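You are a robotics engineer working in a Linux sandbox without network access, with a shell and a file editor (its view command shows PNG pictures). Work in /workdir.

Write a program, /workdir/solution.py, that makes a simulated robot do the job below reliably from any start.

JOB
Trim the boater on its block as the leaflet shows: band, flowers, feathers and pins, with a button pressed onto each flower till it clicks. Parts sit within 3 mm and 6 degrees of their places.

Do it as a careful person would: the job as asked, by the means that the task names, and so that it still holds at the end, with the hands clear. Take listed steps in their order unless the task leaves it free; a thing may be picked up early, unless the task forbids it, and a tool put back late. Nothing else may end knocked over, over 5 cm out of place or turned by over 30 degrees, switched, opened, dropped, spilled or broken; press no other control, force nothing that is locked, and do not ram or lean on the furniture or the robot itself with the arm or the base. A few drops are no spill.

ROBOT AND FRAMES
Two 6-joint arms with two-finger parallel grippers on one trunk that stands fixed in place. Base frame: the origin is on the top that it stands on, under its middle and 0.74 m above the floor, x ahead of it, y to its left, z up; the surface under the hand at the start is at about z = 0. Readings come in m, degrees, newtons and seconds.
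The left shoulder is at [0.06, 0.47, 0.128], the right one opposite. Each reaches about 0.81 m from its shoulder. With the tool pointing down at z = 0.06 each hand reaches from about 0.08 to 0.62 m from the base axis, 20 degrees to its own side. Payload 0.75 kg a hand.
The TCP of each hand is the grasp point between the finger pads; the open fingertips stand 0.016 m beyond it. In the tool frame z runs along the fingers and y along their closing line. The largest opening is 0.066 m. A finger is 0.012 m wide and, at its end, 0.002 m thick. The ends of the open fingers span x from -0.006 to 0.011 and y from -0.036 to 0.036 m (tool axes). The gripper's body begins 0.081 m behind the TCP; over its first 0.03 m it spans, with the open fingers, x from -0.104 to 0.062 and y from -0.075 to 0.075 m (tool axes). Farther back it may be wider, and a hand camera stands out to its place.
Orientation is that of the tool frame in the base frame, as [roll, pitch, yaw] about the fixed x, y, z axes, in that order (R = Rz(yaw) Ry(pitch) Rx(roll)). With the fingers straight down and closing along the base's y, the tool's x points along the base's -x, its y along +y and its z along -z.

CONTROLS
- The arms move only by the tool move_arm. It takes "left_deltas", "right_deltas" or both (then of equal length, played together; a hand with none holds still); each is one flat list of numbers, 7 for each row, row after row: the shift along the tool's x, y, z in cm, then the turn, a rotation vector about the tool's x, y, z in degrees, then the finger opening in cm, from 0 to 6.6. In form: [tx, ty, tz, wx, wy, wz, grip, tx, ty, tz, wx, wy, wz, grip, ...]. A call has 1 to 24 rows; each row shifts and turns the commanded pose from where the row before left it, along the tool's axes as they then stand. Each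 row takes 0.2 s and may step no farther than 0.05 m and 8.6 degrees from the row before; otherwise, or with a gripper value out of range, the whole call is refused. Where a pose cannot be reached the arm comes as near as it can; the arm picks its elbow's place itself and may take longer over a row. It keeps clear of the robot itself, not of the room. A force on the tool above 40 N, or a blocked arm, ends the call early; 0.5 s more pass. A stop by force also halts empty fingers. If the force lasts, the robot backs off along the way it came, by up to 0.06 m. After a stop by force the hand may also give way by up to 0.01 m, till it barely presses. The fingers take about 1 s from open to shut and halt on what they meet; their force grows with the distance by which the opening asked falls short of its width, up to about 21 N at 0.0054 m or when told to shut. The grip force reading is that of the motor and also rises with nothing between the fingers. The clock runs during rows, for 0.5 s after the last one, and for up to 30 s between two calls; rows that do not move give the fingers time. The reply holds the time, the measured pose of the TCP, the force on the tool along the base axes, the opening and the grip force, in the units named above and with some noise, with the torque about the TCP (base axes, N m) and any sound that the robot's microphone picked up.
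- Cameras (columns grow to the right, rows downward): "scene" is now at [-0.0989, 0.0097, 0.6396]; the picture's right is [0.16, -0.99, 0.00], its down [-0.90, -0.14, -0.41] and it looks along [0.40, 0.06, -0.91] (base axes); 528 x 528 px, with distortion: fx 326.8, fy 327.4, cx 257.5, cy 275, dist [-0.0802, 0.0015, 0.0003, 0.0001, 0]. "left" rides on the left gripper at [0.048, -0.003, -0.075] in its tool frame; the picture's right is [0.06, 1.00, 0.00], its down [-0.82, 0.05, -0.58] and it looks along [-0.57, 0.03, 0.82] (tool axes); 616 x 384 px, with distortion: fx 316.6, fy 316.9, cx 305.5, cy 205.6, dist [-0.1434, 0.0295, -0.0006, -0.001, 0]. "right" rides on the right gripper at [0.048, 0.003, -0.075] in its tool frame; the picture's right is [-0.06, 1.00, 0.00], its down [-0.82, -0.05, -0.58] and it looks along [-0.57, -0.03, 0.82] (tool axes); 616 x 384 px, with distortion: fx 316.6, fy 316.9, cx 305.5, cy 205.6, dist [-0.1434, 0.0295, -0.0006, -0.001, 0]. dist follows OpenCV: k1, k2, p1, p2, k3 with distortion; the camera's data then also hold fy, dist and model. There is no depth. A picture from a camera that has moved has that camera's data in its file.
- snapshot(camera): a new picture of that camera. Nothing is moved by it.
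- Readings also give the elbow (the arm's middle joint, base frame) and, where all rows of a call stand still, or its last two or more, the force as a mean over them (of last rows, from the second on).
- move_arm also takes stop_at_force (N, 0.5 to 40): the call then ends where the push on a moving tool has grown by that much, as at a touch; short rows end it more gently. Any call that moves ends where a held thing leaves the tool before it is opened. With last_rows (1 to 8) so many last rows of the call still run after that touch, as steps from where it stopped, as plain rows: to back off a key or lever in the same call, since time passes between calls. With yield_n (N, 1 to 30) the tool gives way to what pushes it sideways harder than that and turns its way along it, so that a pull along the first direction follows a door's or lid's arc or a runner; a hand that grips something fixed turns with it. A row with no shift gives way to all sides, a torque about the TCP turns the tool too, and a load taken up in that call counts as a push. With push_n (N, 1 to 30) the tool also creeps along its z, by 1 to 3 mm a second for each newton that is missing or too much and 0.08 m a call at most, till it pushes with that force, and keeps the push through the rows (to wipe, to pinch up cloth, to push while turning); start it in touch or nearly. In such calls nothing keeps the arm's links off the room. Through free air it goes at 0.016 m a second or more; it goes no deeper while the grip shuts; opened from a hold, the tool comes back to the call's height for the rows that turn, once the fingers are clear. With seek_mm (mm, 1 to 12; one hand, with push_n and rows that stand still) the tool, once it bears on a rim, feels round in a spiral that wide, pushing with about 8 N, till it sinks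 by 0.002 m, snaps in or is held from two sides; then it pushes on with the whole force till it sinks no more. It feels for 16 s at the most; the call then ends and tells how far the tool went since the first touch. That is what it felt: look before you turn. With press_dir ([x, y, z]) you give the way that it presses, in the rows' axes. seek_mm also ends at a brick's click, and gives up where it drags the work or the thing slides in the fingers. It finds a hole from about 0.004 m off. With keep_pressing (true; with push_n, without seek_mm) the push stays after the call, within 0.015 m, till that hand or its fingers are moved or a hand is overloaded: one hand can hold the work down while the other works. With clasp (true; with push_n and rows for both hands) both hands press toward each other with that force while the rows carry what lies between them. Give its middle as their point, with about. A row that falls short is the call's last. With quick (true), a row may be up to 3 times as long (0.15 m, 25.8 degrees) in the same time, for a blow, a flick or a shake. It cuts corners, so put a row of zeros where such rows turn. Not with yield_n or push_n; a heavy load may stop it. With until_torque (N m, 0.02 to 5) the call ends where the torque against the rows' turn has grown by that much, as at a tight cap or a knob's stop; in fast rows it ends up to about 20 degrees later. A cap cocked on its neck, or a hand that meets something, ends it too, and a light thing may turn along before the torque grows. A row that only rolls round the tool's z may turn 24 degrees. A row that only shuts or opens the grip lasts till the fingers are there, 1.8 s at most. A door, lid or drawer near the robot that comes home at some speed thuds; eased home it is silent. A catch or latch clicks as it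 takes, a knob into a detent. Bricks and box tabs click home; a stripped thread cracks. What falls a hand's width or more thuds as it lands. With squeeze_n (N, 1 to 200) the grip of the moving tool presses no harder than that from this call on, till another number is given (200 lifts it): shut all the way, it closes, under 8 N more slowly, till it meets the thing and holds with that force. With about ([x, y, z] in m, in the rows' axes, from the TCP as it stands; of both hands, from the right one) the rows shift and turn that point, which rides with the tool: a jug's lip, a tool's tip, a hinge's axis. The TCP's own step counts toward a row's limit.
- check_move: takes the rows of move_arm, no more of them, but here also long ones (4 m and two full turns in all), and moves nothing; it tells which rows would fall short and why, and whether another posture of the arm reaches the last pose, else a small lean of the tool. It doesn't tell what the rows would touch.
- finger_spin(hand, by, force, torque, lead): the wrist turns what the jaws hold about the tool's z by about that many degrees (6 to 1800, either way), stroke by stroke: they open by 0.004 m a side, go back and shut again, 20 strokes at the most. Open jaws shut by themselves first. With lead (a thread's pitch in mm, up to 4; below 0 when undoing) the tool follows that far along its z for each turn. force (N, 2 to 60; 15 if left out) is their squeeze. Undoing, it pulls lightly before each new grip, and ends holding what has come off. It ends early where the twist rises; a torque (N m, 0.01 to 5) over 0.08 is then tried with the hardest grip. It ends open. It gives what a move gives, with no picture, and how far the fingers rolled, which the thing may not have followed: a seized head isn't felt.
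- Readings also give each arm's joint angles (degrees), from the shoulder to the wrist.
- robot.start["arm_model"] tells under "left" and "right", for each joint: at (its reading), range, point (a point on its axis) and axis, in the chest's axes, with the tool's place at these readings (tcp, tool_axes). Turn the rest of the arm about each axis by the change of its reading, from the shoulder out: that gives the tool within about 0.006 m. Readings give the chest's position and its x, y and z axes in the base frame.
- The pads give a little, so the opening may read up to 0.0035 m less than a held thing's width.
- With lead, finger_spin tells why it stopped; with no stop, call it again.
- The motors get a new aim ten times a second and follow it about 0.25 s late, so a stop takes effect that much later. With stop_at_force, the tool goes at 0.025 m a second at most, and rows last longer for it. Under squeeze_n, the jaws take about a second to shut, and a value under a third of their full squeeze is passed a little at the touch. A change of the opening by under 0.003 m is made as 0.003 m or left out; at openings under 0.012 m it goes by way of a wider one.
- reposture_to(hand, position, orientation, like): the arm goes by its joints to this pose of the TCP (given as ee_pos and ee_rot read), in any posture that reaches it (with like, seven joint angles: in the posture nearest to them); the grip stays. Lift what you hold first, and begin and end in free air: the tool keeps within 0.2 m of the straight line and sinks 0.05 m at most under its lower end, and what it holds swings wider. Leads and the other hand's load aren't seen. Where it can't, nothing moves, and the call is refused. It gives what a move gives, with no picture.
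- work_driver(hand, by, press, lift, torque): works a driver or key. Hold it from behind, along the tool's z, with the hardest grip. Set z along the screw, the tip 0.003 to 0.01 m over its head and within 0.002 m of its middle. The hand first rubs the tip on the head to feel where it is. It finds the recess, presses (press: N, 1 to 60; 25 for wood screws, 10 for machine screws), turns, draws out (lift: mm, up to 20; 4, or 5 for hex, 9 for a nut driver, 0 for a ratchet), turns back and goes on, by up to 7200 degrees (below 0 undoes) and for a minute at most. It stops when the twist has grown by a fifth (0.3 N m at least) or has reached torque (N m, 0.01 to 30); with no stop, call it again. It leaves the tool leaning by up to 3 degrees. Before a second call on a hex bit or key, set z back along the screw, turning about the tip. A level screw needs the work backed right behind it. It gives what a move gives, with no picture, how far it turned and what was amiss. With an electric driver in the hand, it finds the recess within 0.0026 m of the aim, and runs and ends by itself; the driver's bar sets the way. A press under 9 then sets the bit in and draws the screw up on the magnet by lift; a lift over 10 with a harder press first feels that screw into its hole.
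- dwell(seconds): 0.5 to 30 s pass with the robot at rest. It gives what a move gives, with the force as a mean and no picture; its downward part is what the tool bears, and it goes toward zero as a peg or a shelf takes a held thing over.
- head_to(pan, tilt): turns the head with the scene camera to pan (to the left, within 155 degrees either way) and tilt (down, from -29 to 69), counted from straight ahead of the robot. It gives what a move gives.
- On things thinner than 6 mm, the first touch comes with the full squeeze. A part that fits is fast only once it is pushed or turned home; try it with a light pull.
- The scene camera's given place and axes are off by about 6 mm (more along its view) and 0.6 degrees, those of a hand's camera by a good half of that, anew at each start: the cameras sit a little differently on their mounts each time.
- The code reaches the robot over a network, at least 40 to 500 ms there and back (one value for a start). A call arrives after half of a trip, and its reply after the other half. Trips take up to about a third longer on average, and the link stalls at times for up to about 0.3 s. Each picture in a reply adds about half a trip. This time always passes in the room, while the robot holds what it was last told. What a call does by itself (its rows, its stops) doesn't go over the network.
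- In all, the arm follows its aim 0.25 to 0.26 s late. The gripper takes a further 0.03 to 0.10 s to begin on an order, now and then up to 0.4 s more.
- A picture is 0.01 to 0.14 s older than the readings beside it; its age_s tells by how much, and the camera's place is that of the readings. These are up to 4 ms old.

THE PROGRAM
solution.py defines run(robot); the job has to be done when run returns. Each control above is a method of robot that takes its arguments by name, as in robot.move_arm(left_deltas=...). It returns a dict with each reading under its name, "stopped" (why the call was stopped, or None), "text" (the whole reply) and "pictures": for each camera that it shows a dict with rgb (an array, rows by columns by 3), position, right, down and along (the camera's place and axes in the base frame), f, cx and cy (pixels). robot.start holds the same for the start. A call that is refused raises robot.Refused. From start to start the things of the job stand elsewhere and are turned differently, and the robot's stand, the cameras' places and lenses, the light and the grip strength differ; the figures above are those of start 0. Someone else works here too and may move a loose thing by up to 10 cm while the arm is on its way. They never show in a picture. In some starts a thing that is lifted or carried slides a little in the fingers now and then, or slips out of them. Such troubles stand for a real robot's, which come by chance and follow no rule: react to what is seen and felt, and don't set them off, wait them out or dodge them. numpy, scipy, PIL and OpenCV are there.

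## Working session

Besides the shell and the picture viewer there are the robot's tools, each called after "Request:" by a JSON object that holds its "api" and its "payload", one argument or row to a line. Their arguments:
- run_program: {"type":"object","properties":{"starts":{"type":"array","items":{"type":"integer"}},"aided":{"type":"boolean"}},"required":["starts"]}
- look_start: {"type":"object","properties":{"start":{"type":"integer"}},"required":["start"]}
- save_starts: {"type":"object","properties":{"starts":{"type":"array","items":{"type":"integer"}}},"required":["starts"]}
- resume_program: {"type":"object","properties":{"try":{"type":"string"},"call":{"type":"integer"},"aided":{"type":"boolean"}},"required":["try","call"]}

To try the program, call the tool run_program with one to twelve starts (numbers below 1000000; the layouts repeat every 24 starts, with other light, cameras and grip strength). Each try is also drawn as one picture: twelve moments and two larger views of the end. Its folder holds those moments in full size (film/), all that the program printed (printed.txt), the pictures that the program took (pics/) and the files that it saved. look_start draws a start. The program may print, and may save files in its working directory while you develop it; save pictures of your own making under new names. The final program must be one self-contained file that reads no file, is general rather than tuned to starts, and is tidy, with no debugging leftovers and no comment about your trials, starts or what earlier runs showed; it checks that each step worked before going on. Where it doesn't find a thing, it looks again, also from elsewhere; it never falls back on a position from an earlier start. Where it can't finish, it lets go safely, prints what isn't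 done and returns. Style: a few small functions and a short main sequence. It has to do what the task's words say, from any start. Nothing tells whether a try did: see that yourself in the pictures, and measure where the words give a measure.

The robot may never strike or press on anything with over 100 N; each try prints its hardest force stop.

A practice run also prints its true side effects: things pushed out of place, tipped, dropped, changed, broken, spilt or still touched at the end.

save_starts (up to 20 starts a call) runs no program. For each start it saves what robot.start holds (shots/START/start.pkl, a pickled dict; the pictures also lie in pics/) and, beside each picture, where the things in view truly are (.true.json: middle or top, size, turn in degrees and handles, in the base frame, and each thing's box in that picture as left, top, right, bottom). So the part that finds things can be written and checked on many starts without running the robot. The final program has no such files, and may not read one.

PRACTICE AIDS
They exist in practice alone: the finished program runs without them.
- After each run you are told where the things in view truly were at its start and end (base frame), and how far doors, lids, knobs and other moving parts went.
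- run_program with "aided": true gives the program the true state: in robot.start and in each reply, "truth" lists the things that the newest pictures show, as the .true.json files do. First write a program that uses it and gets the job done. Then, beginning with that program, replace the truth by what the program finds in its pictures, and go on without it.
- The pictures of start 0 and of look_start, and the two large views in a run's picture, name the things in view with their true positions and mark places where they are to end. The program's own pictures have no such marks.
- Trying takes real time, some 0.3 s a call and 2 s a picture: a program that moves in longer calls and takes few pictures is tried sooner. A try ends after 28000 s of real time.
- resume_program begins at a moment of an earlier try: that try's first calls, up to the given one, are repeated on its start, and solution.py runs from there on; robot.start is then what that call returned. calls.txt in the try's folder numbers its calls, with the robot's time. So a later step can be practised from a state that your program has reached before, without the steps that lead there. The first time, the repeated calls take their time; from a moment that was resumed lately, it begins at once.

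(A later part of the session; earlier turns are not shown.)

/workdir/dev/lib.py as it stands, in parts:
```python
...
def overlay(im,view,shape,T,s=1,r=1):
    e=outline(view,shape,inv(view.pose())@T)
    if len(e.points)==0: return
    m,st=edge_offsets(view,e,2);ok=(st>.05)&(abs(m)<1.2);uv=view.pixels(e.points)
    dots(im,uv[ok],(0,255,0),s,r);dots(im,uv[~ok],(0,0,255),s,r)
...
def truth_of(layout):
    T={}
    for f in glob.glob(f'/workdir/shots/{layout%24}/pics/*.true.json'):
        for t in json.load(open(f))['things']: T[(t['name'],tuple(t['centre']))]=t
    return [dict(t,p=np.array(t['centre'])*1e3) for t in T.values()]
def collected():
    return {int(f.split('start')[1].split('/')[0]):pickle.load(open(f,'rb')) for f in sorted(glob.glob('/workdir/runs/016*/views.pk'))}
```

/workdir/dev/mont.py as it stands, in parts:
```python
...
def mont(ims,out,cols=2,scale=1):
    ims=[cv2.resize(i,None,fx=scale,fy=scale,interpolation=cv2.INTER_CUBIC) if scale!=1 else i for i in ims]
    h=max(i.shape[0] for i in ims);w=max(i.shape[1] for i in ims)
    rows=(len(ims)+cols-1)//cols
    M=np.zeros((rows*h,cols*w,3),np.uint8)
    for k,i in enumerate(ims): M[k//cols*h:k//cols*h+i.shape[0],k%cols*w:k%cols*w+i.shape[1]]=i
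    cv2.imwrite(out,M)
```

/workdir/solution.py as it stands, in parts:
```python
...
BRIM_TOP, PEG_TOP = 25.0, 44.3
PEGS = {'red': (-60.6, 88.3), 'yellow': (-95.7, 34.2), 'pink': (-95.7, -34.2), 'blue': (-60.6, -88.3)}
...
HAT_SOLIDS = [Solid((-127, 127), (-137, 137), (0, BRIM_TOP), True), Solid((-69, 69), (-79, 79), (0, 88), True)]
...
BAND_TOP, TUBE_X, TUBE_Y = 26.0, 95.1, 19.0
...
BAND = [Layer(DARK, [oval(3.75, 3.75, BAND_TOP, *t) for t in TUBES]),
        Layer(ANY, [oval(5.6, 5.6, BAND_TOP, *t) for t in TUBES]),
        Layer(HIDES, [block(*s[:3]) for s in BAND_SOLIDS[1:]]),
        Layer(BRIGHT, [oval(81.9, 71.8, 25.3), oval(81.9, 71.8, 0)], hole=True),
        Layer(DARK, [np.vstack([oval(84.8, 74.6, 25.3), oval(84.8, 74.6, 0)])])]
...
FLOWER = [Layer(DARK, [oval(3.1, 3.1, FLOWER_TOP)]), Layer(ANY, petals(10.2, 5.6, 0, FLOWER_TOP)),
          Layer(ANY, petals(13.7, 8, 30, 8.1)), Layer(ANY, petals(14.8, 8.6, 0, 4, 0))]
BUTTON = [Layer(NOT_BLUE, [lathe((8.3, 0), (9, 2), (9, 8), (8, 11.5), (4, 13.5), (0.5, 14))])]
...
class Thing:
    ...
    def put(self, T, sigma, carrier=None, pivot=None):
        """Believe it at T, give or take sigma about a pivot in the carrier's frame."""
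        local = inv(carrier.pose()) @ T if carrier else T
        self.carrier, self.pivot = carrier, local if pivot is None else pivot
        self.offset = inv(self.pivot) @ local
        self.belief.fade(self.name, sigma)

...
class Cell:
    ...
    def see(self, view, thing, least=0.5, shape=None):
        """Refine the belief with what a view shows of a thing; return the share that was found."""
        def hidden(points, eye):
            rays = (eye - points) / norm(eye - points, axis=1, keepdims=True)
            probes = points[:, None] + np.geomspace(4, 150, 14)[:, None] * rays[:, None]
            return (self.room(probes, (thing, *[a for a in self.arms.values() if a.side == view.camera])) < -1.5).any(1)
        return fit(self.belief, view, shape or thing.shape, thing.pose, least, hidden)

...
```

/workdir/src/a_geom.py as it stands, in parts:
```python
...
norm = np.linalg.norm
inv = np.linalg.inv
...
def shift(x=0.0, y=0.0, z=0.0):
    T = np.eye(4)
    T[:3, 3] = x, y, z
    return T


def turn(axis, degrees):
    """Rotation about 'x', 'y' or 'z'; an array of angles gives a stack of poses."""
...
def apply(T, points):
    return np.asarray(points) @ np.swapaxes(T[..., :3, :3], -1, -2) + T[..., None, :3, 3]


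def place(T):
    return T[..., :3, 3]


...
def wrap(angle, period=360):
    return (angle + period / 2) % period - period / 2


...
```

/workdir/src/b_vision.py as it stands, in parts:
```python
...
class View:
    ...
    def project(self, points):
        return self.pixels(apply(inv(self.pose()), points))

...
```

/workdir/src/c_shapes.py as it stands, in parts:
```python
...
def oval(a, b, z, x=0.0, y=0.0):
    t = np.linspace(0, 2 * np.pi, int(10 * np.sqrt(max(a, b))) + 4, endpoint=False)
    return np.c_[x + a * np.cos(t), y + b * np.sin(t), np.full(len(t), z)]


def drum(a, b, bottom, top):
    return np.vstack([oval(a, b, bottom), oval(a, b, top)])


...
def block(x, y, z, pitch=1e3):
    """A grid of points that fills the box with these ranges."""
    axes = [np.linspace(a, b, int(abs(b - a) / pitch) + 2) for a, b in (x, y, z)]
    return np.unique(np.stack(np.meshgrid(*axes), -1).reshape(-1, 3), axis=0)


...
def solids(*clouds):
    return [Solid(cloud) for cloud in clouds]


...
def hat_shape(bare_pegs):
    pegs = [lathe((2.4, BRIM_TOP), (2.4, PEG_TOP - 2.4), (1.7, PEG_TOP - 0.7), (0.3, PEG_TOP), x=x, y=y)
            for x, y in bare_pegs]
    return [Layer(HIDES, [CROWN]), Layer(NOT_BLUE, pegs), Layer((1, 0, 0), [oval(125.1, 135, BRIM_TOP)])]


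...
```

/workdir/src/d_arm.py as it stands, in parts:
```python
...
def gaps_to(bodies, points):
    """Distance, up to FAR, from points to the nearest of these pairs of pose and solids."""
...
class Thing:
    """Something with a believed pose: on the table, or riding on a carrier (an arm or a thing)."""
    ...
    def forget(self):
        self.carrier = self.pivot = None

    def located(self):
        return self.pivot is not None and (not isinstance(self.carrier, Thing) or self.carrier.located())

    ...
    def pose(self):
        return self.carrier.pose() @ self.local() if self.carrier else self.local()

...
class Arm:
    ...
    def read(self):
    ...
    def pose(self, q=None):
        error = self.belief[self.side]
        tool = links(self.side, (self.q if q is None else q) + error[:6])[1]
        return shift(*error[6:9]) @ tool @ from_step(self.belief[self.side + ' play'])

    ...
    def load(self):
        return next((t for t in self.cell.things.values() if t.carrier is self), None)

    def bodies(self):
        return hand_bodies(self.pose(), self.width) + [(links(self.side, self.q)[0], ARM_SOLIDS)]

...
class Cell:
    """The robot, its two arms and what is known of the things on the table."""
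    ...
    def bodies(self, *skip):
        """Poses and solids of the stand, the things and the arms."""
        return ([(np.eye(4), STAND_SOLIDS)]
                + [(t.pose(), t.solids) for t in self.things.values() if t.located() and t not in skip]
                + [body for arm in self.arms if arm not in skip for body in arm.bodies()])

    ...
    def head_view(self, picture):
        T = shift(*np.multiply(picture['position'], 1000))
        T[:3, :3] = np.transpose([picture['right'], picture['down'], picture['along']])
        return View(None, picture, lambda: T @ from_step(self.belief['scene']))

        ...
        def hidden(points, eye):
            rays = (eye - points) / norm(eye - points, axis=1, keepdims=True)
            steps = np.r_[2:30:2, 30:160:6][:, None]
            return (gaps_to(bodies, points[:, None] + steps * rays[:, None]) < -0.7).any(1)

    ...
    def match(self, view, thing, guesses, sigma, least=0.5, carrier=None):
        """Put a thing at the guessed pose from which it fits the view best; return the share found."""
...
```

```bash
cd /workdir; cat dev/x0.py; cat dev/x1.py; cat dev/x2.py; cat dev/mont.py
```

```text
FLAT=lambda xy,yaw:(xy,xy,0.01,0.01,0.01,yaw)
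HELD=(1.5,0.7,1.5,1,3,2)
def setup(robot):
    c=Cell(robot);T={t['name']:t for t in robot.start['truth']}
    P=lambda n:np.array(T[n]['centre'])*1e3*[1,1,0]
    hat=Thing(c,'hat',hat_shape(),HAT_SOLIDS);hat.put(shift(*P('plain boater')),FLAT(.01,.01))
    b=Thing(c,'band',BAND,BAND_SOLIDS);b.put(shift(*P('navy hat band'))@turn('z',T['navy hat band']['yaw'])@shift(-3.5),FLAT(3,2))
    for col in PEGS:
        n=col+' felt flower';Thing(c,col,FLOWER,[post(23,0,11)]).put(shift(*P(n))@turn('z',T[n]['yaw']),FLAT(3,2))
    k=0
    for t in robot.start['truth']:
        p=np.array(t['centre'])*1e3*[1,1,0]
        if 'button' in t['name']: Thing(c,f'button{k}',BUTTON,[post(9,0,14)]).put(shift(*p),FLAT(3,.01));k+=1
    H=shift(*P('feather holder'))@turn('z',T['feather holder']['yaw'])
    Thing(c,'holder',[],[Solid((-100,100),(-25,25),(0,28))]).put(H,FLAT(3,2))
    for n,x in (('green',-75),('purple',-25)): Thing(c,n,FEATHER,[post(5,0,20),Solid((-14,14),(-2,9),(20,104))]).put(H@shift(x,0,28),(3,3,.3,1,1,3))
    for n,x in (('pin1',25),('pin2',75)): Thing(c,n,PIN,[post(7.5,0,42)]).put(H@shift(x,0,28),(3,3,.3,1,1,.01))
    L=shift(*P('leaflet'))@turn('z',T['leaflet']['yaw']+90)
    Thing(c,'leaflet',[],[Solid((0,100),(-210,210),(0,300))]).put(L@shift(-96)@turn('y',25),FLAT(.01,.01))
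    Thing(c,'rear',[],[Solid((175,400),(140,450),(0,270))]).put(hat.pose(),FLAT(.01,.01))
    return c
def park(arm): arm.travel(hand_pose((250,490*SIDE[arm.side],240),0))
def vantage(point,dist,yaw,tilt,ray=18):
    R=hand_pose((0,0,0),yaw,tilt);d=np.array([48,0,-75])+dist*np.array([-np.sin(np.radians(ray)),0,np.cos(np.radians(ray))])
    return shift(*point)@R@shift(*-d)
def see(arm,thing=None,least=.5,hat=True):
    c=arm.cell;v=arm.look();h=c.things['hat']
    sh=c.see(v,h,.6) if hat else 0
    if thing:
        p0=thing.pose();s=c.see(v,thing,least,squashed(FLOWER,thing.local()[1,:3],(arm.width+1)/44.7) if thing.name in PEGS and thing.carrier else None)
        t=true(c.robot,{'band':'band','button':'button','pin':'pin'}.get(thing.name.rstrip('0123456789'),thing.name),place(thing.pose()))
        print(' see',c.robot.n,arm.side,thing.name,'hat %.2f it %.2f'%(sh,s),'at',to_step(thing.pose()),'true',*(t or ()))
    return v
def calib(arm):
    c=arm.cell;p=place(c.things['hat'].pose())+[0,0,35];s=SIDE[arm.side]
    for k,(yaw,tilt,d) in enumerate(((-50*s,15,300),(10*s,10,270),(-100*s,30,250))):
        arm.travel(vantage(p,d,yaw,tilt,20));v=arm.look();T0=arm.pose()
        v.covers=[]
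        sf=fit(c.belief,v,finger_shape(arm.width),arm.pose,.6)
        v.covers=[apply(inv(arm.mount()),q) for g in finger_pieces(arm.width) for q in g]
        sh=fit(c.belief,v,c.things['hat'].shape,c.things['hat'].pose,.6)
        print('calib',arm.side,'%.2f %.2f'%(sf,sh),to_step(inv(T0)@arm.pose()))

def pick(arm,thing,G,opening,lift=60,back=55,**kw):
    arm.grip(opening)
    arm.travel(shift(0,0,back)@thing.pose()@G);see(arm,thing)
    arm.descend(shift(0,0,20)@thing.pose()@G,within=3);see(arm,thing)
    T=thing.pose()@G;n=arm.cell.robot.n;arm.descend(T,within=.8);print(' settled',arm.miss(T),arm.cell.robot.n-n)
    arm.grip(0,**kw);arm.grip(0);print(' width',arm.width,arm.cell.reply[arm.side+'_grip_force'],arm.miss(T))
    thing.put(thing.pose(),HELD,arm,PADS)
    T=arm.pose();arm.line(shift(0,0,10)@T,3);print(' lift',arm.miss(shift(0,0,10)@T));arm.line(shift(0,0,lift)@T,10);see(arm,thing);print(' width',arm.width)
def lower(arm,thing,goal,above,tip=0,err=(0,0),travel=True):
    tool=lambda dz:shift(*err,dz)@goal@inv(thing.local())
    tp=lambda:apply(thing.local(),[(0,0,tip)])[0]
    if travel: arm.travel(tool(above+30));see(arm,thing)
    arm.descend(tool(above+10),tp(),3);see(arm,thing)
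    n=arm.cell.robot.n;arm.descend(tool(above),tp(),.4);print(' hover',to_step(inv(goal)@thing.pose()),arm.cell.robot.n-n)
    left=arm.sink(thing.pose()[2,3]-goal[2,3]+2);print(' lowered',left,to_step(inv(goal)@thing.pose()),arm.cell.reply[arm.side+'_wrist_force']);see(arm,thing,hat=False)
def release(arm,thing,extra=8,up=60):
    T=arm.pose();thing.put(thing.pose(),(1.5,1.5,1.5,1,1,1));arm.grip(arm.width+extra,squeeze_n=200);arm.line(shift(0,0,up)@T,8);see(arm,thing)

def vt(p,yaw,tilt=0,roll=0): return hand_pose(p,yaw,tilt,roll)@inv(PADS)
def pick2(arm,thing,G,opening,lift=45,back=55,**kw):
    arm.grip(opening)
    T=lambda:thing.pose()@G
    print('clear',arm.clearance(arm.aim(T()),(thing,)),arm.reaches(T()))
    arm.travel(shift(0,0,15)@T()@shift(0,0,-back),8);see(arm,thing)
    arm.line(shift(0,0,8)@T()@shift(0,0,-22),8);see(arm,thing)
    arm.line(shift(0,0,6)@T(),5);arm.descend(T(),within=.8);print(' settled',arm.miss(T()))
    arm.grip(0,**kw);arm.grip(0);print(' width',arm.width,arm.cell.reply[arm.side+'_grip_force'],arm.miss(T()),arm.cell.reply[arm.side+'_wrist_force'])
    other=thing.carrier
    thing.put(thing.pose(),(1.5,0.7,1.5,2,4,2),arm,PADS)
    if other:
        see(arm,thing);other.grip(30,squeeze_n=200);see(other,thing);other.line(other.pose()@shift(0,0,-70),8)
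    else:
        T=arm.pose();arm.line(shift(0,0,25)@T,3);arm.line(shift(0,0,lift)@T,10)
    see(arm,thing);print(' width',arm.width)
def run(robot):
    c=setup(robot);L,R=c.arms['left'],c.arms['right'];th=c.things;hat=th['hat'].pose()
    park(L);calib(R);park(R);calib(L)
    for name,G,sq in (('green',vt((0,3,65),180,0),10),('purple',vt((0,0,12),90,50),4)):
        f=th[name];home=f.pose()
        pick2(L,f,G,24,back=60,squeeze_n=sq)
        L.travel(shift(230,60,130)@turn('z',-180)@inv(f.local()));see(L,f)
        for y in (40,70,100): R.travel(vantage(place(f.pose())+[0,0,25],200,y,60,15),8);see(R,f)
        if name=='green':
            L.grip(0,squeeze_n=200);L.grip(0);print(L.width);see(R,f);see(L,f)
        park(R)
        lower(L,f,home,24,-21);release(L,f,14,70)
def vantage(point,dist,yaw,tilt,ray=18):
    R=hand_pose((0,0,0),yaw,tilt);d=np.array([48,0,-75])+dist*np.array([-np.sin(np.radians(ray)),0,np.cos(np.radians(ray))])
    return shift(*point)@R@shift(*-d)
def run(robot):
    c=Cell(robot);out=[]
    def snap(cam):
        r=robot.snapshot(camera=cam);p=r['pictures'][cam]
        out.append(dict(cam=cam,pic=p,truth=r['truth'],read={k:v for k,v in c.reply.items() if k not in('pictures','truth')}))
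    for a in c.arms.values(): a.travel(hand_pose((200,490*SIDE[a.side],260),0))
    for pan,tilt in ((0,60),(38,58),(-38,58)):
        c.note(robot.head_to(pan=pan,tilt=tilt));snap('scene')
    hat=np.array([t for t in robot.start['truth'] if t['name']=='plain boater'][0]['centre'])*1e3
    a=c.arms['left'];a.travel(hand_pose((hat[0]+10,hat[1]+100,260),-60,10));snap('left');a.travel(hand_pose((200,490,260),0))
    a=c.arms['right'];a.travel(hand_pose((hat[0]+10,hat[1]-170,240),60,10));snap('right')
    pickle.dump(out,open('views.pk','wb'))
import cv2,numpy as np,sys
def mont(ims,out,cols=2,scale=1):
    ims=[cv2.resize(i,None,fx=scale,fy=scale,interpolation=cv2.INTER_CUBIC) if scale!=1 else i for i in ims]
    h=max(i.shape[0] for i in ims);w=max(i.shape[1] for i in ims)
    rows=(len(ims)+cols-1)//cols
    M=np.zeros((rows*h,cols*w,3),np.uint8)
    for k,i in enumerate(ims): M[k//cols*h:k//cols*h+i.shape[0],k%cols*w:k%cols*w+i.shape[1]]=i
    cv2.imwrite(out,M)
```

View /workdir/start0/pics/000_scene.png

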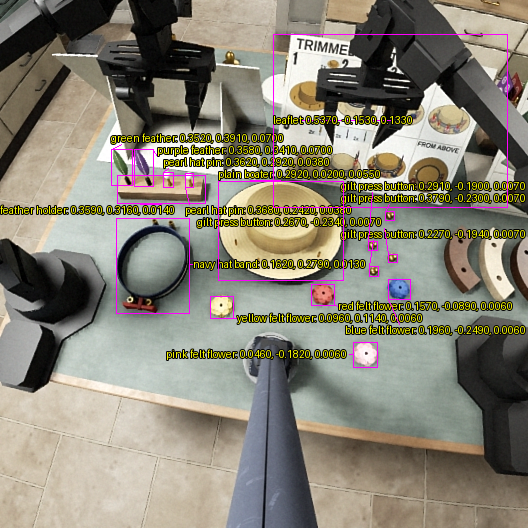

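```bash
cd /workdir; cat > dev/s1.py <<'E'
exec(open('/workdir/dev/lib.py').read())
C=collected();ims=[]
for s,V in C.items():
    print(s,[v['cam'] for v in V],V[0]['read']['head pan, tilt'],V[0]['pic']['position'])
    ims.append(V[0]['pic']['rgb'][:,:,::-1])
mont(ims,'pics/a.png',3)
E
python3 dev/s1.py; ls runs/015_start24/pics; nproc; free -g
```

```text
26 ['scene', 'scene', 'scene', 'left', 'right'] [0.0, 60.0] [-0.1  0.   0.6]
28 ['scene', 'scene', 'scene', 'left', 'right'] [0.0, 60.1] [-0.1 -0.   0.6]
36 ['scene', 'scene', 'scene', 'left', 'right'] [0.1, 60.1] [-0.1  0.   0.6]
37 ['scene', 'scene', 'scene', 'left', 'right'] [0.1, 60.0] [-0.1  0.   0.6]
40 ['scene', 'scene', 'scene', 'left', 'right'] [0.0, 59.9] [-0.1 -0.   0.6]
000_left.json
000_left.png
000_right.json
000_right.png
000_scene.json
000_scene.png
005_scene.json
005_scene.png
007_scene.json
007_scene.png
009_scene.json
009_scene.png
2
               total        used        free      shared  buff/cache   available
Mem:               3           0           3           0           0           3
Swap:              0           0           0
```

View /workdir/pics/a.png

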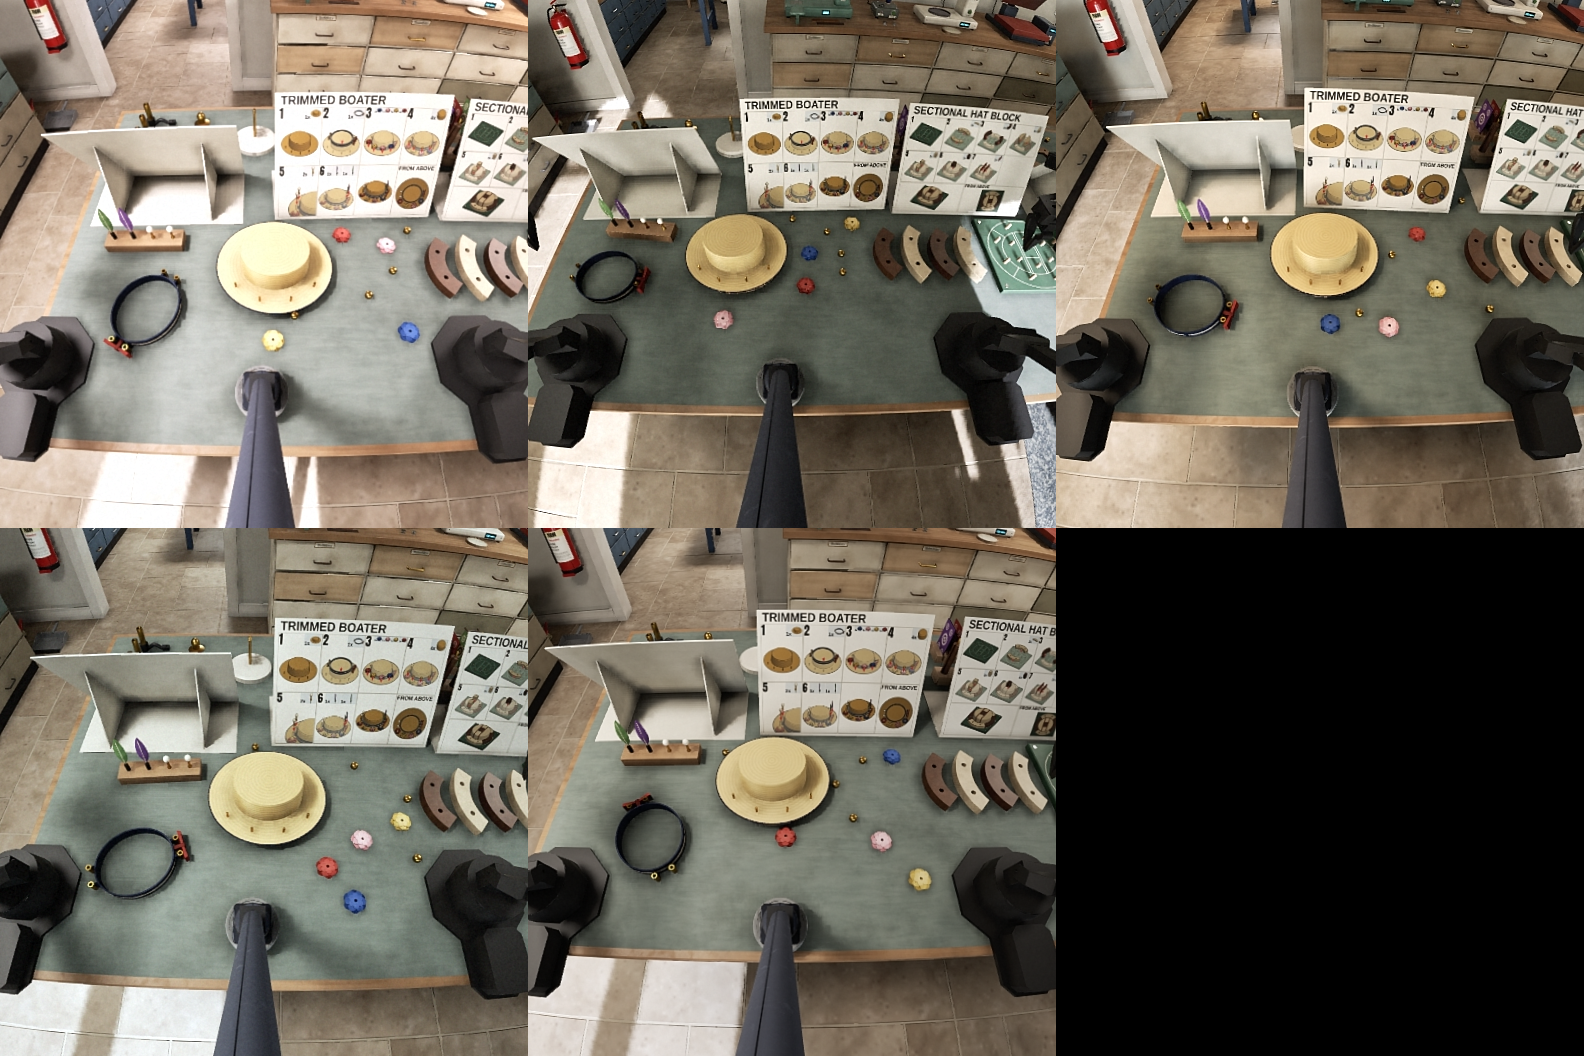

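Request:
{"api": "save_starts", "payload": {
  "starts": [48,49,50,51,52,53,54,55,56,57,58,59,60,61,62,63,64,65,66,67]
}}

```text
shots/48: start.pkl, pics/000_scene.true.json, pics/000_right.true.json, pics/000_left.true.json
shots/49: start.pkl, pics/000_scene.true.json, pics/000_right.true.json, pics/000_left.true.json
shots/50: start.pkl, pics/000_scene.true.json, pics/000_right.true.json, pics/000_left.true.json
shots/51: start.pkl, pics/000_scene.true.json, pics/000_right.true.json, pics/000_left.true.json
shots/52: start.pkl, pics/000_scene.true.json, pics/000_right.true.json, pics/000_left.true.json
shots/53: start.pkl, pics/000_scene.true.json, pics/000_right.true.json, pics/000_left.true.json
shots/54: start.pkl, pics/000_scene.true.json, pics/000_right.true.json, pics/000_left.true.json
shots/55: start.pkl, pics/000_scene.true.json, pics/000_right.true.json, pics/000_left.true.json
shots/56: start.pkl, pics/000_scene.true.json, pics/000_right.true.json, pics/000_left.true.json
shots/57: start.pkl, pics/000_scene.true.json, pics/000_right.true.json, pics/000_left.true.json
shots/58: start.pkl, pics/000_scene.true.json, pics/000_right.true.json, pics/000_left.true.json
shots/59: start.pkl, pics/000_scene.true.json, pics/000_right.true.json, pics/000_left.true.json
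shots/60: start.pkl, pics/000_scene.true.json, pics/000_right.true.json, pics/000_left.true.json
shots/61: start.pkl, pics/000_scene.true.json, pics/000_right.true.json, pics/000_left.true.json
shots/62: start.pkl, pics/000_scene.true.json, pics/000_right.true.json, pics/000_left.true.json
shots/63: start.pkl, pics/000_scene.true.json, pics/000_right.true.json, pics/000_left.true.json
shots/64: start.pkl, pics/000_scene.true.json, pics/000_right.true.json, pics/000_left.true.json
shots/65: start.pkl, pics/000_scene.true.json, pics/000_right.true.json, pics/000_left.true.json
shots/66: start.pkl, pics/000_scene.true.json, pics/000_right.true.json, pics/000_left.true.json
shots/67: start.pkl, pics/000_scene.true.json, pics/000_right.true.json, pics/000_left.true.json
```

```bash
cd /workdir; cat > dev/s2.py <<'E'
exec(open('/workdir/dev/lib.py').read())
names={}
for l in range(24):
    for t in truth_of(l): names.setdefault(t['name'],[]).append((l,t))
for n,v in names.items():
    print(n,len(v),'yaw',sorted(set(round(t['yaw']) for l,t in v))[:12] if 'flower' not in n and 'button' not in n else '', v[0][1].get('size'))
print(names['plain boater'][0][1])
E
python3 dev/s2.py
```

```text
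navy hat band 24 yaw [-178, -167, -141, -138, -105, -104, -96, -70, -68, -21, -12, -8] [0.209, 0.148, 0.026]
green feather 24 yaw [-104, -97, -92, -91, -90, -89, -88, -86, -84, -83, -72, -69] [0.027, 0.013, 0.125]
pearl hat pin 48 yaw [-104, -97, -92, -91, -90, -89, -88, -86, -84, -83, -72, -69] [0.015, 0.015, 0.063]
purple feather 24 yaw [-104, -97, -92, -91, -90, -89, -88, -86, -84, -83, -72, -69] [0.027, 0.013, 0.125]
red felt flower 24 yaw  [0.046, 0.044, 0.011]
yellow felt flower 24 yaw  [0.046, 0.044, 0.011]
pink felt flower 24 yaw  [0.046, 0.044, 0.011]
blue felt flower 24 yaw  [0.046, 0.044, 0.011]
gilt press button 96 yaw  [0.018, 0.018, 0.014]
plain boater 24 yaw [-90] [0.274, 0.254, 0.066]
leaflet 24 yaw [-93, -92, -91, -90, -89, -88, 90] [0.42, 0.193, 0.265]
feather holder 22 yaw [-104, -97, -92, -91, -90, -89, -88, -86, -84, -83, -72, -69] [0.2, 0.05, 0.028]
short brim piece 2 yaw [90] [0.066, 0.163, 0.024]
{'name': 'plain boater', 'centre': [0.292, 0.02, 0.055], 'size': [0.274, 0.254, 0.066], 'yaw': -90.0, 'tilt': 0, 'foot_top_z': [0.022, 0.088], 'box': [1, -23, 263, 161], 'p': array([292.,  20.,  55.])}
```

```bash
cd /workdir; cat > dev/data.py <<'E'
exec(open('/workdir/dev/lib.py').read())
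class Fake:
    def __init__(s,start): s.start=start
def dataset(hand=False):
    out=[]
    for s,V in collected().items():
        for k,v in enumerate(V):
            if (v['cam']=='scene')!=hand: out.append((f'c{s}.{k}',s%24,dict(v['read'],pictures={v['cam']:v['pic']}),v['cam']))
    if not hand:
        for f in sorted(glob.glob('/workdir/shots/*/start.pkl'),key=lambda f:int(f.split('/')[-2])):
            s=int(f.split('/')[-2]);out.append((f's{s}',s%24,pickle.load(open(f,'rb')),'scene'))
    return out
def cell_view(st,cam):
    c=Cell(Fake(st))
    if cam=='scene': return c,c.head_view(st['pictures'][cam])
    a=[a for a in c.arms if a.side==cam][0]
    class R: 
        def snapshot(s,camera): return st
    c.robot=R();return c,a.snapshot()
E
cat > dev/s3.py <<'E'
exec(open('/workdir/dev/data.py').read())
S={}
for name,l,st,cam in dataset():
    c,v=cell_view(st,cam)
    logs=np.log(v.rgb+12);t=np.dstack([logs[...,0]-logs[...,1],logs[...,2]-logs[...,1],logs.mean(-1)])
    g=block((60,400),(-400,400),(0,0),10);uv=v.project(g).round().astype(int);ok=((uv>=0)&(uv<528)).all(1)
    tt=t[uv[ok,1],uv[ok,0]];tt=tt[tt[:,2]>np.log(60)];med=np.median(tt,0);t=t-med
    S.setdefault('table',[]).append(med)
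    arms=[b for a in c.arms for b in a.bodies()];eye=place(v.pose())
    for th in truth_of(l):
        p=th['p'].copy();n=th['name']
        if 'boater' in n: p=p+[-100,0,-30]
        if 'holder' in n: p[2]=28
        if 'feather' in n and 'holder' not in n: p[2]=28+62
        if 'leaflet' in n or 'band' in n or 'pin' in n: continue
        if gaps_to(arms,np.linspace(p,eye,60)).min()<25: continue
        r=3 if 'button' in n or 'feather' in n else 12
        uv=v.project(oval(r,r,p[2],p[0],p[1])).round().astype(int)
        if ((uv<0)|(uv>527)).any(): continue
        S.setdefault(n,[]).append(np.median(t[uv[:,1],uv[:,0]],0))
np.set_printoptions(precision=2)
for n,a in S.items():
    a=np.array(a);ang=np.degrees(np.arctan2(a[:,1],a[:,0]));m=norm(a[:,:2],axis=1)
    P=lambda x:np.percentile(x,[3,15,50,85,97])
    print(n[:16].ljust(16),len(a),'ang',P(ang).round(),'mag',P(m),'L',P(a[:,2]))
E
python3 dev/s3.py
```

```text
table            59 ang [-159. -133. -109.  -86.  -79.] mag [0.05 0.08 0.1  0.16 0.17] L [4.52 4.72 4.88 5.05 5.23]
green feather    43 ang [-129. -123. -116. -108.   37.] mag [0.06 0.14 0.36 0.42 0.46] L [-0.57 -0.45 -0.19  0.18  0.33]
purple feather   45 ang [32. 50. 56. 62. 64.] mag [0.08 0.32 0.56 0.71 0.76] L [-0.66 -0.49 -0.13  0.29  0.58]
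red felt flower  58 ang [-4. -3. -2. -2.  1.] mag [0.39 0.63 0.74 0.82 0.85] L [-0.47 -0.38 -0.23 -0.09  0.12]
yellow felt flow 54 ang [-77. -67. -65. -62. -58.] mag [0.18 0.23 0.31 0.38 0.42] L [-0.24  0.05  0.29  0.42  0.48]
blue felt flower 50 ang [111. 112. 114. 115. 117.] mag [0.39 0.5  0.57 0.6  0.63] L [-0.63 -0.42 -0.22 -0.11  0.04]
gilt press butto 212 ang [-97. -69. -62. -48.   1.] mag [0.01 0.02 0.24 0.53 0.72] L [-1.03 -0.7  -0.32 -0.13  0.12]
plain boater     59 ang [-75. -60. -58. -55. -50.] mag [0.12 0.2  0.27 0.34 0.35] L [0.14 0.22 0.31 0.41 0.53]
feather holder   50 ang [-44. -41. -38. -33. -31.] mag [0.21 0.26 0.31 0.34 0.39] L [-0.11  0.06  0.15  0.2   0.26]
short brim piece 3 ang [-13. -13. -11. -11. -11.] mag [0.21 0.22 0.25 0.25 0.25] L [-0.33 -0.3  -0.23 -0.12 -0.08]
```

```bash
cd /workdir; cat > src/e_survey.py <<'E'
# ---------------------------------------------------------------- finding things

PITCH = 2.0
GROUND = np.stack(np.meshgrid(np.arange(-120, 720, PITCH), np.arange(-700, 700, PITCH), indexing='ij'), -1)
# Hue (an angle in the plane of red and blue over green) and least saturation, counted from the table's colour.
HUES = {'red': (-2, 0.35), 'yellow': (-65, 0.15), 'pink': (28, 0.11), 'blue': (114, 0.3), 'green': (-117, 0.15),
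        'purple': (56, 0.25), 'gilt': (-62, 0.3), 'straw': (-58, 0.12), 'wood': (-37, 0.18)}


def stencil(reach, inside, around, yaw=0):
    """Two masks in the plan's grid, from conditions on x and y."""
    steps = np.arange(-reach, reach + 1, PITCH)
    x, y, _ = np.moveaxis(apply(turn('z', -yaw), np.stack(np.meshgrid(steps, steps, 0, indexing='ij'), -1)[:, :, 0]), -1, 0)
    return inside(x, y).astype(np.float32), around(x, y).astype(np.float32)


def rings(a, b, c, d):
    return stencil(d, lambda x, y: (a <= np.hypot(x, y)) & (np.hypot(x, y) <= b),
                   lambda x, y: (c <= np.hypot(x, y)) & (np.hypot(x, y) <= d))


def flat(across, yaw):
    """The spread of a thing that stands on the table."""
    return across, across, 0.2, 0.1, 0.1, yaw


class Survey:
    """Searches one picture for things on the table, by their colours in a plan view."""

    def __init__(self, cell, view):
        self.cell, self.view = cell, view
        logs = np.log(view.rgb + 12)
        self.tones = np.dstack([logs[..., 0] - logs[..., 1], logs[..., 2] - logs[..., 1], logs.mean(-1)])
        near = (abs(GROUND - (220, 0)) < (200, 420)).all(-1) & (self.plan(self.free(), 0) > 0.9)
        self.tones -= np.median(self.plan(self.tones, 0)[near], 0)

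    def plan(self, image, height):
        pixels = self.view.project(np.pad(GROUND, ((0, 0), (0, 0), (0, 1)), constant_values=height))
        return cv2.remap(image.astype(np.float32), pixels.astype(np.float32), None, cv2.INTER_LINEAR)

    def free(self):
        """The pixels that show nothing which is already known."""
        mask, back = np.ones(self.tones.shape[:2], np.float32), inv(self.view.pose())
        clouds = [apply(back @ T, s.points) for T, pieces in self.cell.bodies(self.view.camera) for s in pieces]
        for cloud in clouds + list(self.view.covers):
            if (cloud[:, 2] > 10).any():
                corners = self.view.pixels(cloud[cloud[:, 2] > 10]).round().astype(np.int32)
                cv2.fillConvexPoly(mask, cv2.convexHull(corners), 0)
        return mask

    def like(self, colour):
        hue, least = HUES[colour]
        off = wrap(np.degrees(np.arctan2(self.tones[..., 1], self.tones[..., 0])) - hue)
        return np.clip(2 * norm(self.tones[..., :2], axis=-1) / least - 1, 0, 1) * np.exp(-(off / 22) ** 4)

    def share(self, colour, points):
        return np.mean(cv2.remap(self.like(colour), self.view.project(points)[None].astype(np.float32), None, 1))

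    def spot(self, image, height, stencils, least, seen=0.5):
        """The pose on the table at which one of the stencils (by yaw) best sets its inside off from
        its surround, or None if it does so by less than `least`."""
        free = self.plan(self.free(), height)
        image, best = self.plan(image, height) * free, None
        for yaw, masks in stencils.items():
            weights = [cv2.filter2D(free, -1, mask) for mask in masks]
            inside, around = (cv2.filter2D(image, -1, mask) / np.maximum(weight, seen * mask.sum())
                              for mask, weight in zip(masks, weights))
            score = np.where(norm(GROUND - (60, 0), axis=-1) < 640, inside - around, 0)
            if score.max() > least:
                least, best = score.max(), shift(*GROUND.reshape(-1, 2)[score.argmax()]) @ turn('z', yaw)
        self.last = least
        return best
E
cat > dev/s4.py <<'E'
exec(open('/workdir/dev/data.py').read())
ims=[]
for name,l,st,cam in dataset():
    if name not in('c26.0','c28.0','c37.0','c40.0'): continue
    c,v=cell_view(st,cam);t=time.time();s=Survey(c,v);print(time.time()-t)
    im=s.plan(v.rgb*(0.5+0.5*s.free()[...,None]),0)[::-1,::-1,::-1].astype(np.uint8);ims.append(im)
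mont(ims,'pics/a.png',2)
E
python3 dev/s4.py
```

```text
0.09183049201965332
0.05947113037109375
0.05220198631286621
0.055922508239746094
```

View /workdir/pics/a.png

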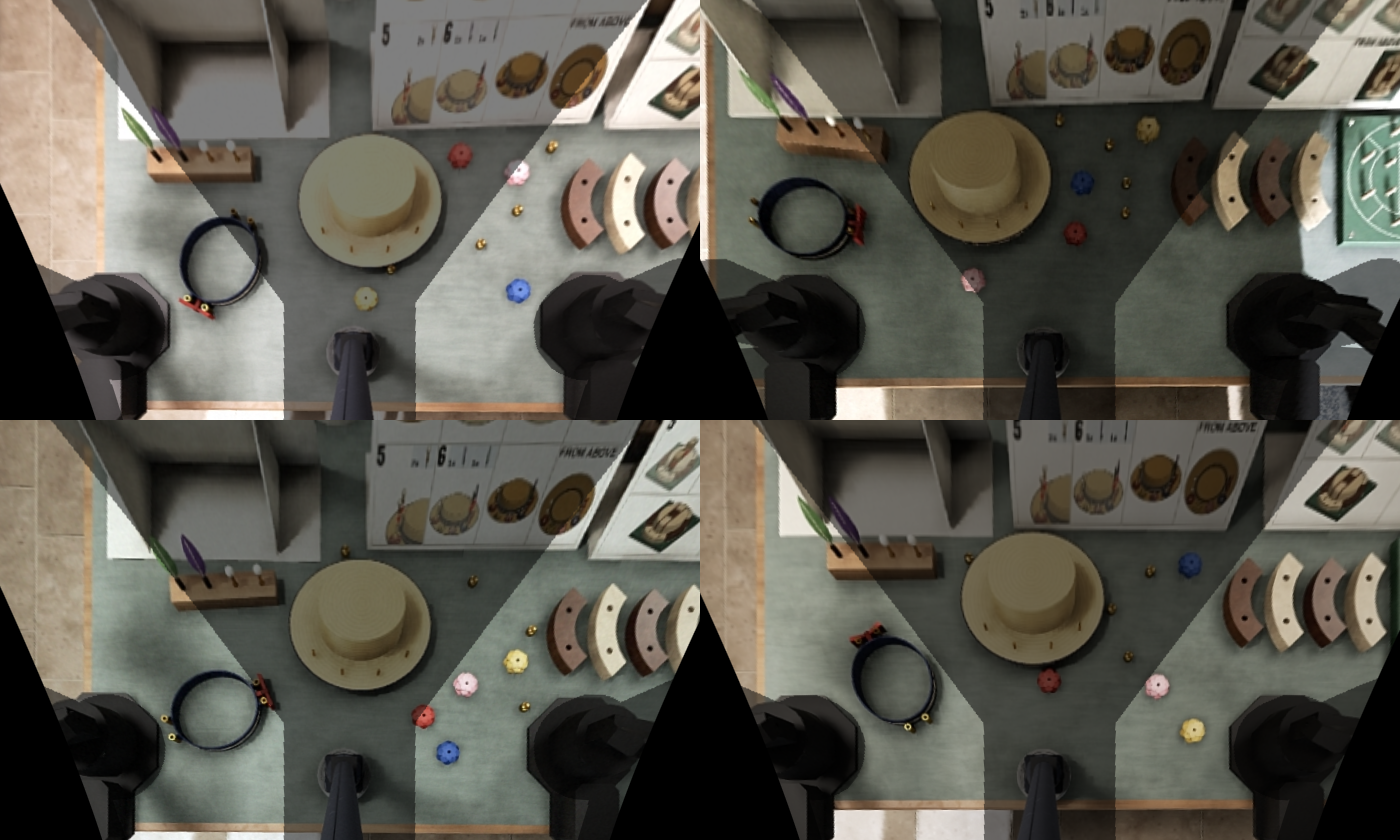

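```bash
cd /workdir; cat > src/e_survey.py <<'E'
# ---------------------------------------------------------------- finding things

PITCH = 2.0
GROUND = np.stack(np.meshgrid(np.arange(-80, 680, PITCH), np.arange(-800, 800, PITCH), indexing='ij'), -1)
IN_REACH = (norm(abs(GROUND) - (60, 470), axis=-1) < 680) & (abs(GROUND[..., 1]) < 560)
# Hue (an angle in the plane of red and blue over green) and saturation, counted from the table's colour.
HUES = {'red': (-2, 0.35), 'yellow': (-65, 0.15), 'pink': (28, 0.11), 'blue': (114, 0.3), 'green': (-117, 0.15),
        'purple': (56, 0.25), 'gilt': (-62, 0.3), 'straw': (-58, 0.12), 'wood': (-37, 0.18)}


def stencils(inside, around, reach, yaws=(0,)):
    """For each yaw, two masks in the plan's grid, from conditions on x and y."""
    x, y = np.meshgrid(*[np.arange(-reach, reach + 1, PITCH)] * 2, indexing='ij')
    turned = {yaw: np.tensordot(turn('z', -yaw)[:2, :2], [x, y], 1) for yaw in yaws}
    return {yaw: [rule(*xy).astype(np.float32) for rule in (inside, around)] for yaw, xy in turned.items()}


def ring(a, b):
    return lambda x, y: (a <= np.hypot(x, y)) & (np.hypot(x, y) <= b)


def frame(inner, outer):
    return lambda x, y: ((abs(x) >= inner[0]) | (abs(y) >= inner[1])) & (abs(x) <= outer[0]) & (abs(y) <= outer[1])


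def standing(across, yaw):
    """The spread of a thing that stands on the table."""
    return across, across, 0.2, 0.1, 0.1, yaw


class Survey:
    """Searches one picture for the things on the table, by their colours in a plan view."""

    def __init__(self, cell, view):
        self.cell, self.view = cell, view
        logs = np.log(view.rgb + 12)
        self.tones = np.dstack([logs[..., 0] - logs[..., 1], logs[..., 2] - logs[..., 1], logs.mean(-1)])
        near = (abs(GROUND - (220, 0)) < (200, 420)).all(-1) & (self.plan(self.free(), 0) > 0.9)
        self.tones -= np.median(self.plan(self.tones, 0)[near], 0)

    def plan(self, image, height):
        pixels = self.view.project(np.pad(GROUND, ((0, 0), (0, 0), (0, 1)), constant_values=height))
        return cv2.remap(image.astype(np.float32), pixels.astype(np.float32), None, cv2.INTER_LINEAR)

    def free(self):
        """The pixels that show nothing which is already known."""
        mask, back = np.ones(self.tones.shape[:2], np.float32), inv(self.view.pose())
        clouds = [apply(back @ T, s.points) for T, pieces in self.cell.bodies(self.view.camera) for s in pieces]
        for cloud in [c[c[:, 2] > 10] for c in clouds if norm(c, axis=1).min() > 140] + list(self.view.covers):
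            if len(cloud):
                cv2.fillConvexPoly(mask, cv2.convexHull(self.view.pixels(cloud).round().astype(np.int32)), 0)
        return mask

    def like(self, colour):
        hue, saturation = HUES[colour]
        off = wrap(np.degrees(np.arctan2(self.tones[..., 1], self.tones[..., 0])) - hue)
        return np.clip(2 * norm(self.tones[..., :2], axis=-1) / saturation - 1, 0, 1) * np.exp(-(off / 22) ** 4)

    def share(self, image, points):
        pixels = self.view.project(points).astype(np.float32)
        return cv2.remap(image.astype(np.float32), pixels[None], None, cv2.INTER_LINEAR).mean()

    def spot(self, image, height, masks, least, within=IN_REACH):
        """The pose on the table at which a stencil's inside stands out most from its surround, if it
        does so by `least`. Up to half of it may be hidden."""
        free = self.plan(self.free(), height)
        image, best = self.plan(image, height) * free, None
        for yaw, pair in masks.items():
            inside, around = (cv2.filter2D(image, -1, mask, borderType=cv2.BORDER_CONSTANT)
                              / np.maximum(cv2.filter2D(free, -1, mask), mask.sum() / 2) for mask in pair)
            score = (inside - around) * within
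            if score.max() > least:
                least, best = score.max(), shift(*GROUND.reshape(-1, 2)[score.argmax()]) @ turn('z', yaw)
        self.last = least
        return best

    def settle(self, thing, guesses, sigma, least):
        if self.cell.match(self.view, thing, guesses, sigma, least) < least:
            thing.forget()

    def hat(self, thing):
        T = self.spot(self.like('straw'), BRIM_TOP, stencils(ring(0, 122), ring(138, 160), 160), 0.5)
        if T is not None:
            self.settle(thing, [T], standing(8, 3), 0.4)

    def easel(self, thing):
        brighter = cv2.filter2D(self.tones[..., 2], -1, np.array([[1], [1], [0], [-1], [-1]]) / 2)
        line = stencils(frame((0, 0), (2, 210)), frame((0, 210), (2, 230)), 230, np.arange(-6, 7, 1.5))
        T = self.spot(np.clip(brighter / 0.25, 0, 1), 2, {k: (a, b / 1) for k, (a, b) in line.items()}, 0.3, GROUND[..., 0] > 250)
        if T is not None:
            self.settle(thing, [T, T @ shift(EASEL_DEPTH) @ turn('z', 180)], (6, 15, 0.2, 0.1, 0.1, 2), 0.3)

    def holder(self, thing):
        oblong = stencils(frame((0, 0), (98, 24)), frame((106, 42), (120, 56)), 134, range(0, 180, 10))
        T = self.spot(self.like('wood'), HOLDER_TOP, oblong, 0.55)
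        if T is not None:
            def plumes(H):
                return sum(self.share(self.like(name.split()[0]), apply(H @ shift(x, 0, HOLDER_TOP), block(
                    (-12, 12), (3, 3), (45, 85), 4))) for name, x in HOLES.items() if 'feather' in name)
            self.settle(thing, [max(T, T @ turn('z', 180), key=plumes)], standing(8, 6), 0.4)

    def band(self, thing):
        dark = np.clip(-self.tones[..., 2] / 0.5 - 1, 0, 1)
        T = self.spot(dark, BAND_TOP / 2, stencils(ring(72, 88), lambda x, y: ring(40, 60)(x, y) | ring(100, 110)(x, y), 110), 0.3)
        if T is not None:
            red = self.like('red')
            T = max((T @ turn('z', yaw) for yaw in range(0, 360, 5)),
                    key=lambda B: self.share(red, apply(B, block((88, 110), (-36, 36), (12, 24), 4))))
            self.settle(thing, [T @ turn('z', yaw) for yaw in (-8, 0, 8)], standing(5, 6), 0.4)

    def flower(self, thing):
        T = self.spot(self.like(thing.name.split()[0]), 7, stencils(ring(0, 19), ring(27, 35), 36), 0.45)
        if T is not None:
            self.settle(thing, [T @ turn('z', yaw) for yaw in (0, 20, 40)], standing(3, 15), 0)

    def button(self, thing):
        T = self.spot(self.like('gilt'), 7, stencils(ring(0, 8), ring(14, 20), 20), 0.25)
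        if T is not None:
            thing.put(T, standing(4, 0.1))
E
cat > dev/s4.py <<'E'
exec(open('/workdir/dev/data.py').read())
def things(c):
    Thing(c,'hat',hat_shape(PEGS.values()),HAT_SOLIDS)
    for k in range(3): Thing(c,f'easel {k}',EASEL,EASEL_SOLIDS)
    Thing(c,'holder',HOLDER,solids(HOLDER_BLOCK,block((-90,85),(-8,10),(28,70)),block((-90,-10),(-4,12),(28,132))))
    Thing(c,'band',BAND,solids(drum(85,75,0,26),BOW,LUGS))
    for col in PEGS: Thing(c,col+' flower',FLOWER,solids(drum(23,23,0,11)))
    for k in range(5): Thing(c,f'button {k}',BUTTON,solids(drum(10,10,0,14)))
ims=[]
for name,l,st,cam in dataset():
    if not (name.endswith('.0') if len(sys.argv)<2 else name in sys.argv[1:]): continue
    c,v=cell_view(st,cam);things(c);t0=time.time();s=Survey(c,v);line=name+' '
    tr=truth_of(l);im=big(v,1).copy()
    for t in c.things.values():
        kind=[w for w in t.name.split() if hasattr(s,w)][0]
        getattr(s,kind)(t);line+=f'{t.name[:3]} {s.last:.2f}'
        if t.located():
            key={'hat':'boater','easel':'leaflet'}.get(kind,t.name.replace(' flower',' felt') if kind=='flower' else kind)
            cand=[x['p'] for x in tr if key in x['name']]
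            if kind!='easel' and cand: line+=' e%.0f'%min(norm((p-place(t.pose()))[:2]) for p in cand)
            if kind!='button': line+=' f%.2f'%c.see(v,t,2)
            overlay(im,v,t.shape,t.pose())
        else: line+=' --'
        line+=' | '
    print(line,'%.1fs'%(time.time()-t0));ims.append(im[60:420])
mont(ims,'pics/a.png',3)
E
python3 dev/s4.py
```

```text
c26.0 hat 0.50 -- | eas 0.30 -- | eas 0.30 -- | eas 0.30 -- | hol 0.98 e22 f0.67 | ban 0.61 e16 f0.97 | red 0.98 e13 f0.94 | yel 0.65 e454 f0.24 | pin 0.54 e17 f0.80 | blu 1.00 e17 f0.98 | but 0.98 e16 | but 0.97 e14 | but 0.96 e18 | but 0.96 e17 | but 0.80 e124 |  4.6s
c28.0 hat 0.98 e12 f0.97 | eas 0.30 -- | eas 0.30 -- | eas 0.30 -- | hol 0.93 e20 f0.69 | ban 0.56 e9 f0.88 | red 1.00 e4 f0.96 | yel 0.76 e5 f0.90 | pin 0.94 e7 f0.81 | blu 0.99 e7 f0.95 | but 0.93 e6 | but 0.90 e6 | but 0.88 e8 | but 0.87 e6 | but 0.69 e116 |  4.5s
c36.0 hat 0.97 e5 f1.00 | eas 0.30 -- | eas 0.30 -- | eas 0.30 -- | hol 0.97 e6 f0.90 | ban 0.45 e15 f0.95 | red 0.97 e11 f0.87 | yel 0.94 e10 f0.84 | pin 0.97 e12 f0.81 | blu 1.00 e13 f0.98 | but 0.88 e11 | but 0.87 e213 | but 0.83 e11 | but 0.83 e16 | but 0.70 e117 |  4.6s
c37.0 hat 0.98 e6 f1.00 | eas 0.30 -- | eas 0.30 -- | eas 0.30 -- | hol 0.97 e17 f0.71 | ban 0.54 e15 f1.00 | red 1.00 e10 f1.00 | yel 0.97 e10 f0.88 | pin 0.98 e11 f0.82 | blu 1.00 e11 f0.96 | but 0.95 e15 | but 0.92 e14 | but 0.91 e14 | but 0.90 e12 | but 0.80 e128 |  4.6s
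c40.0 hat 0.94 e10 f1.00 | eas 0.30 -- | eas 0.30 -- | eas 0.30 -- | hol 0.97 -- | ban 0.51 e6 f0.85 | red 0.98 e7 f0.47 | yel 0.98 e7 f0.86 | pin 0.97 e7 f0.85 | blu 0.99 e9 f0.96 | but 0.97 e7 | but 0.94 e8 | but 0.94 e9 | but 0.89 e9 | but 0.80 e152 |  4.8s
```

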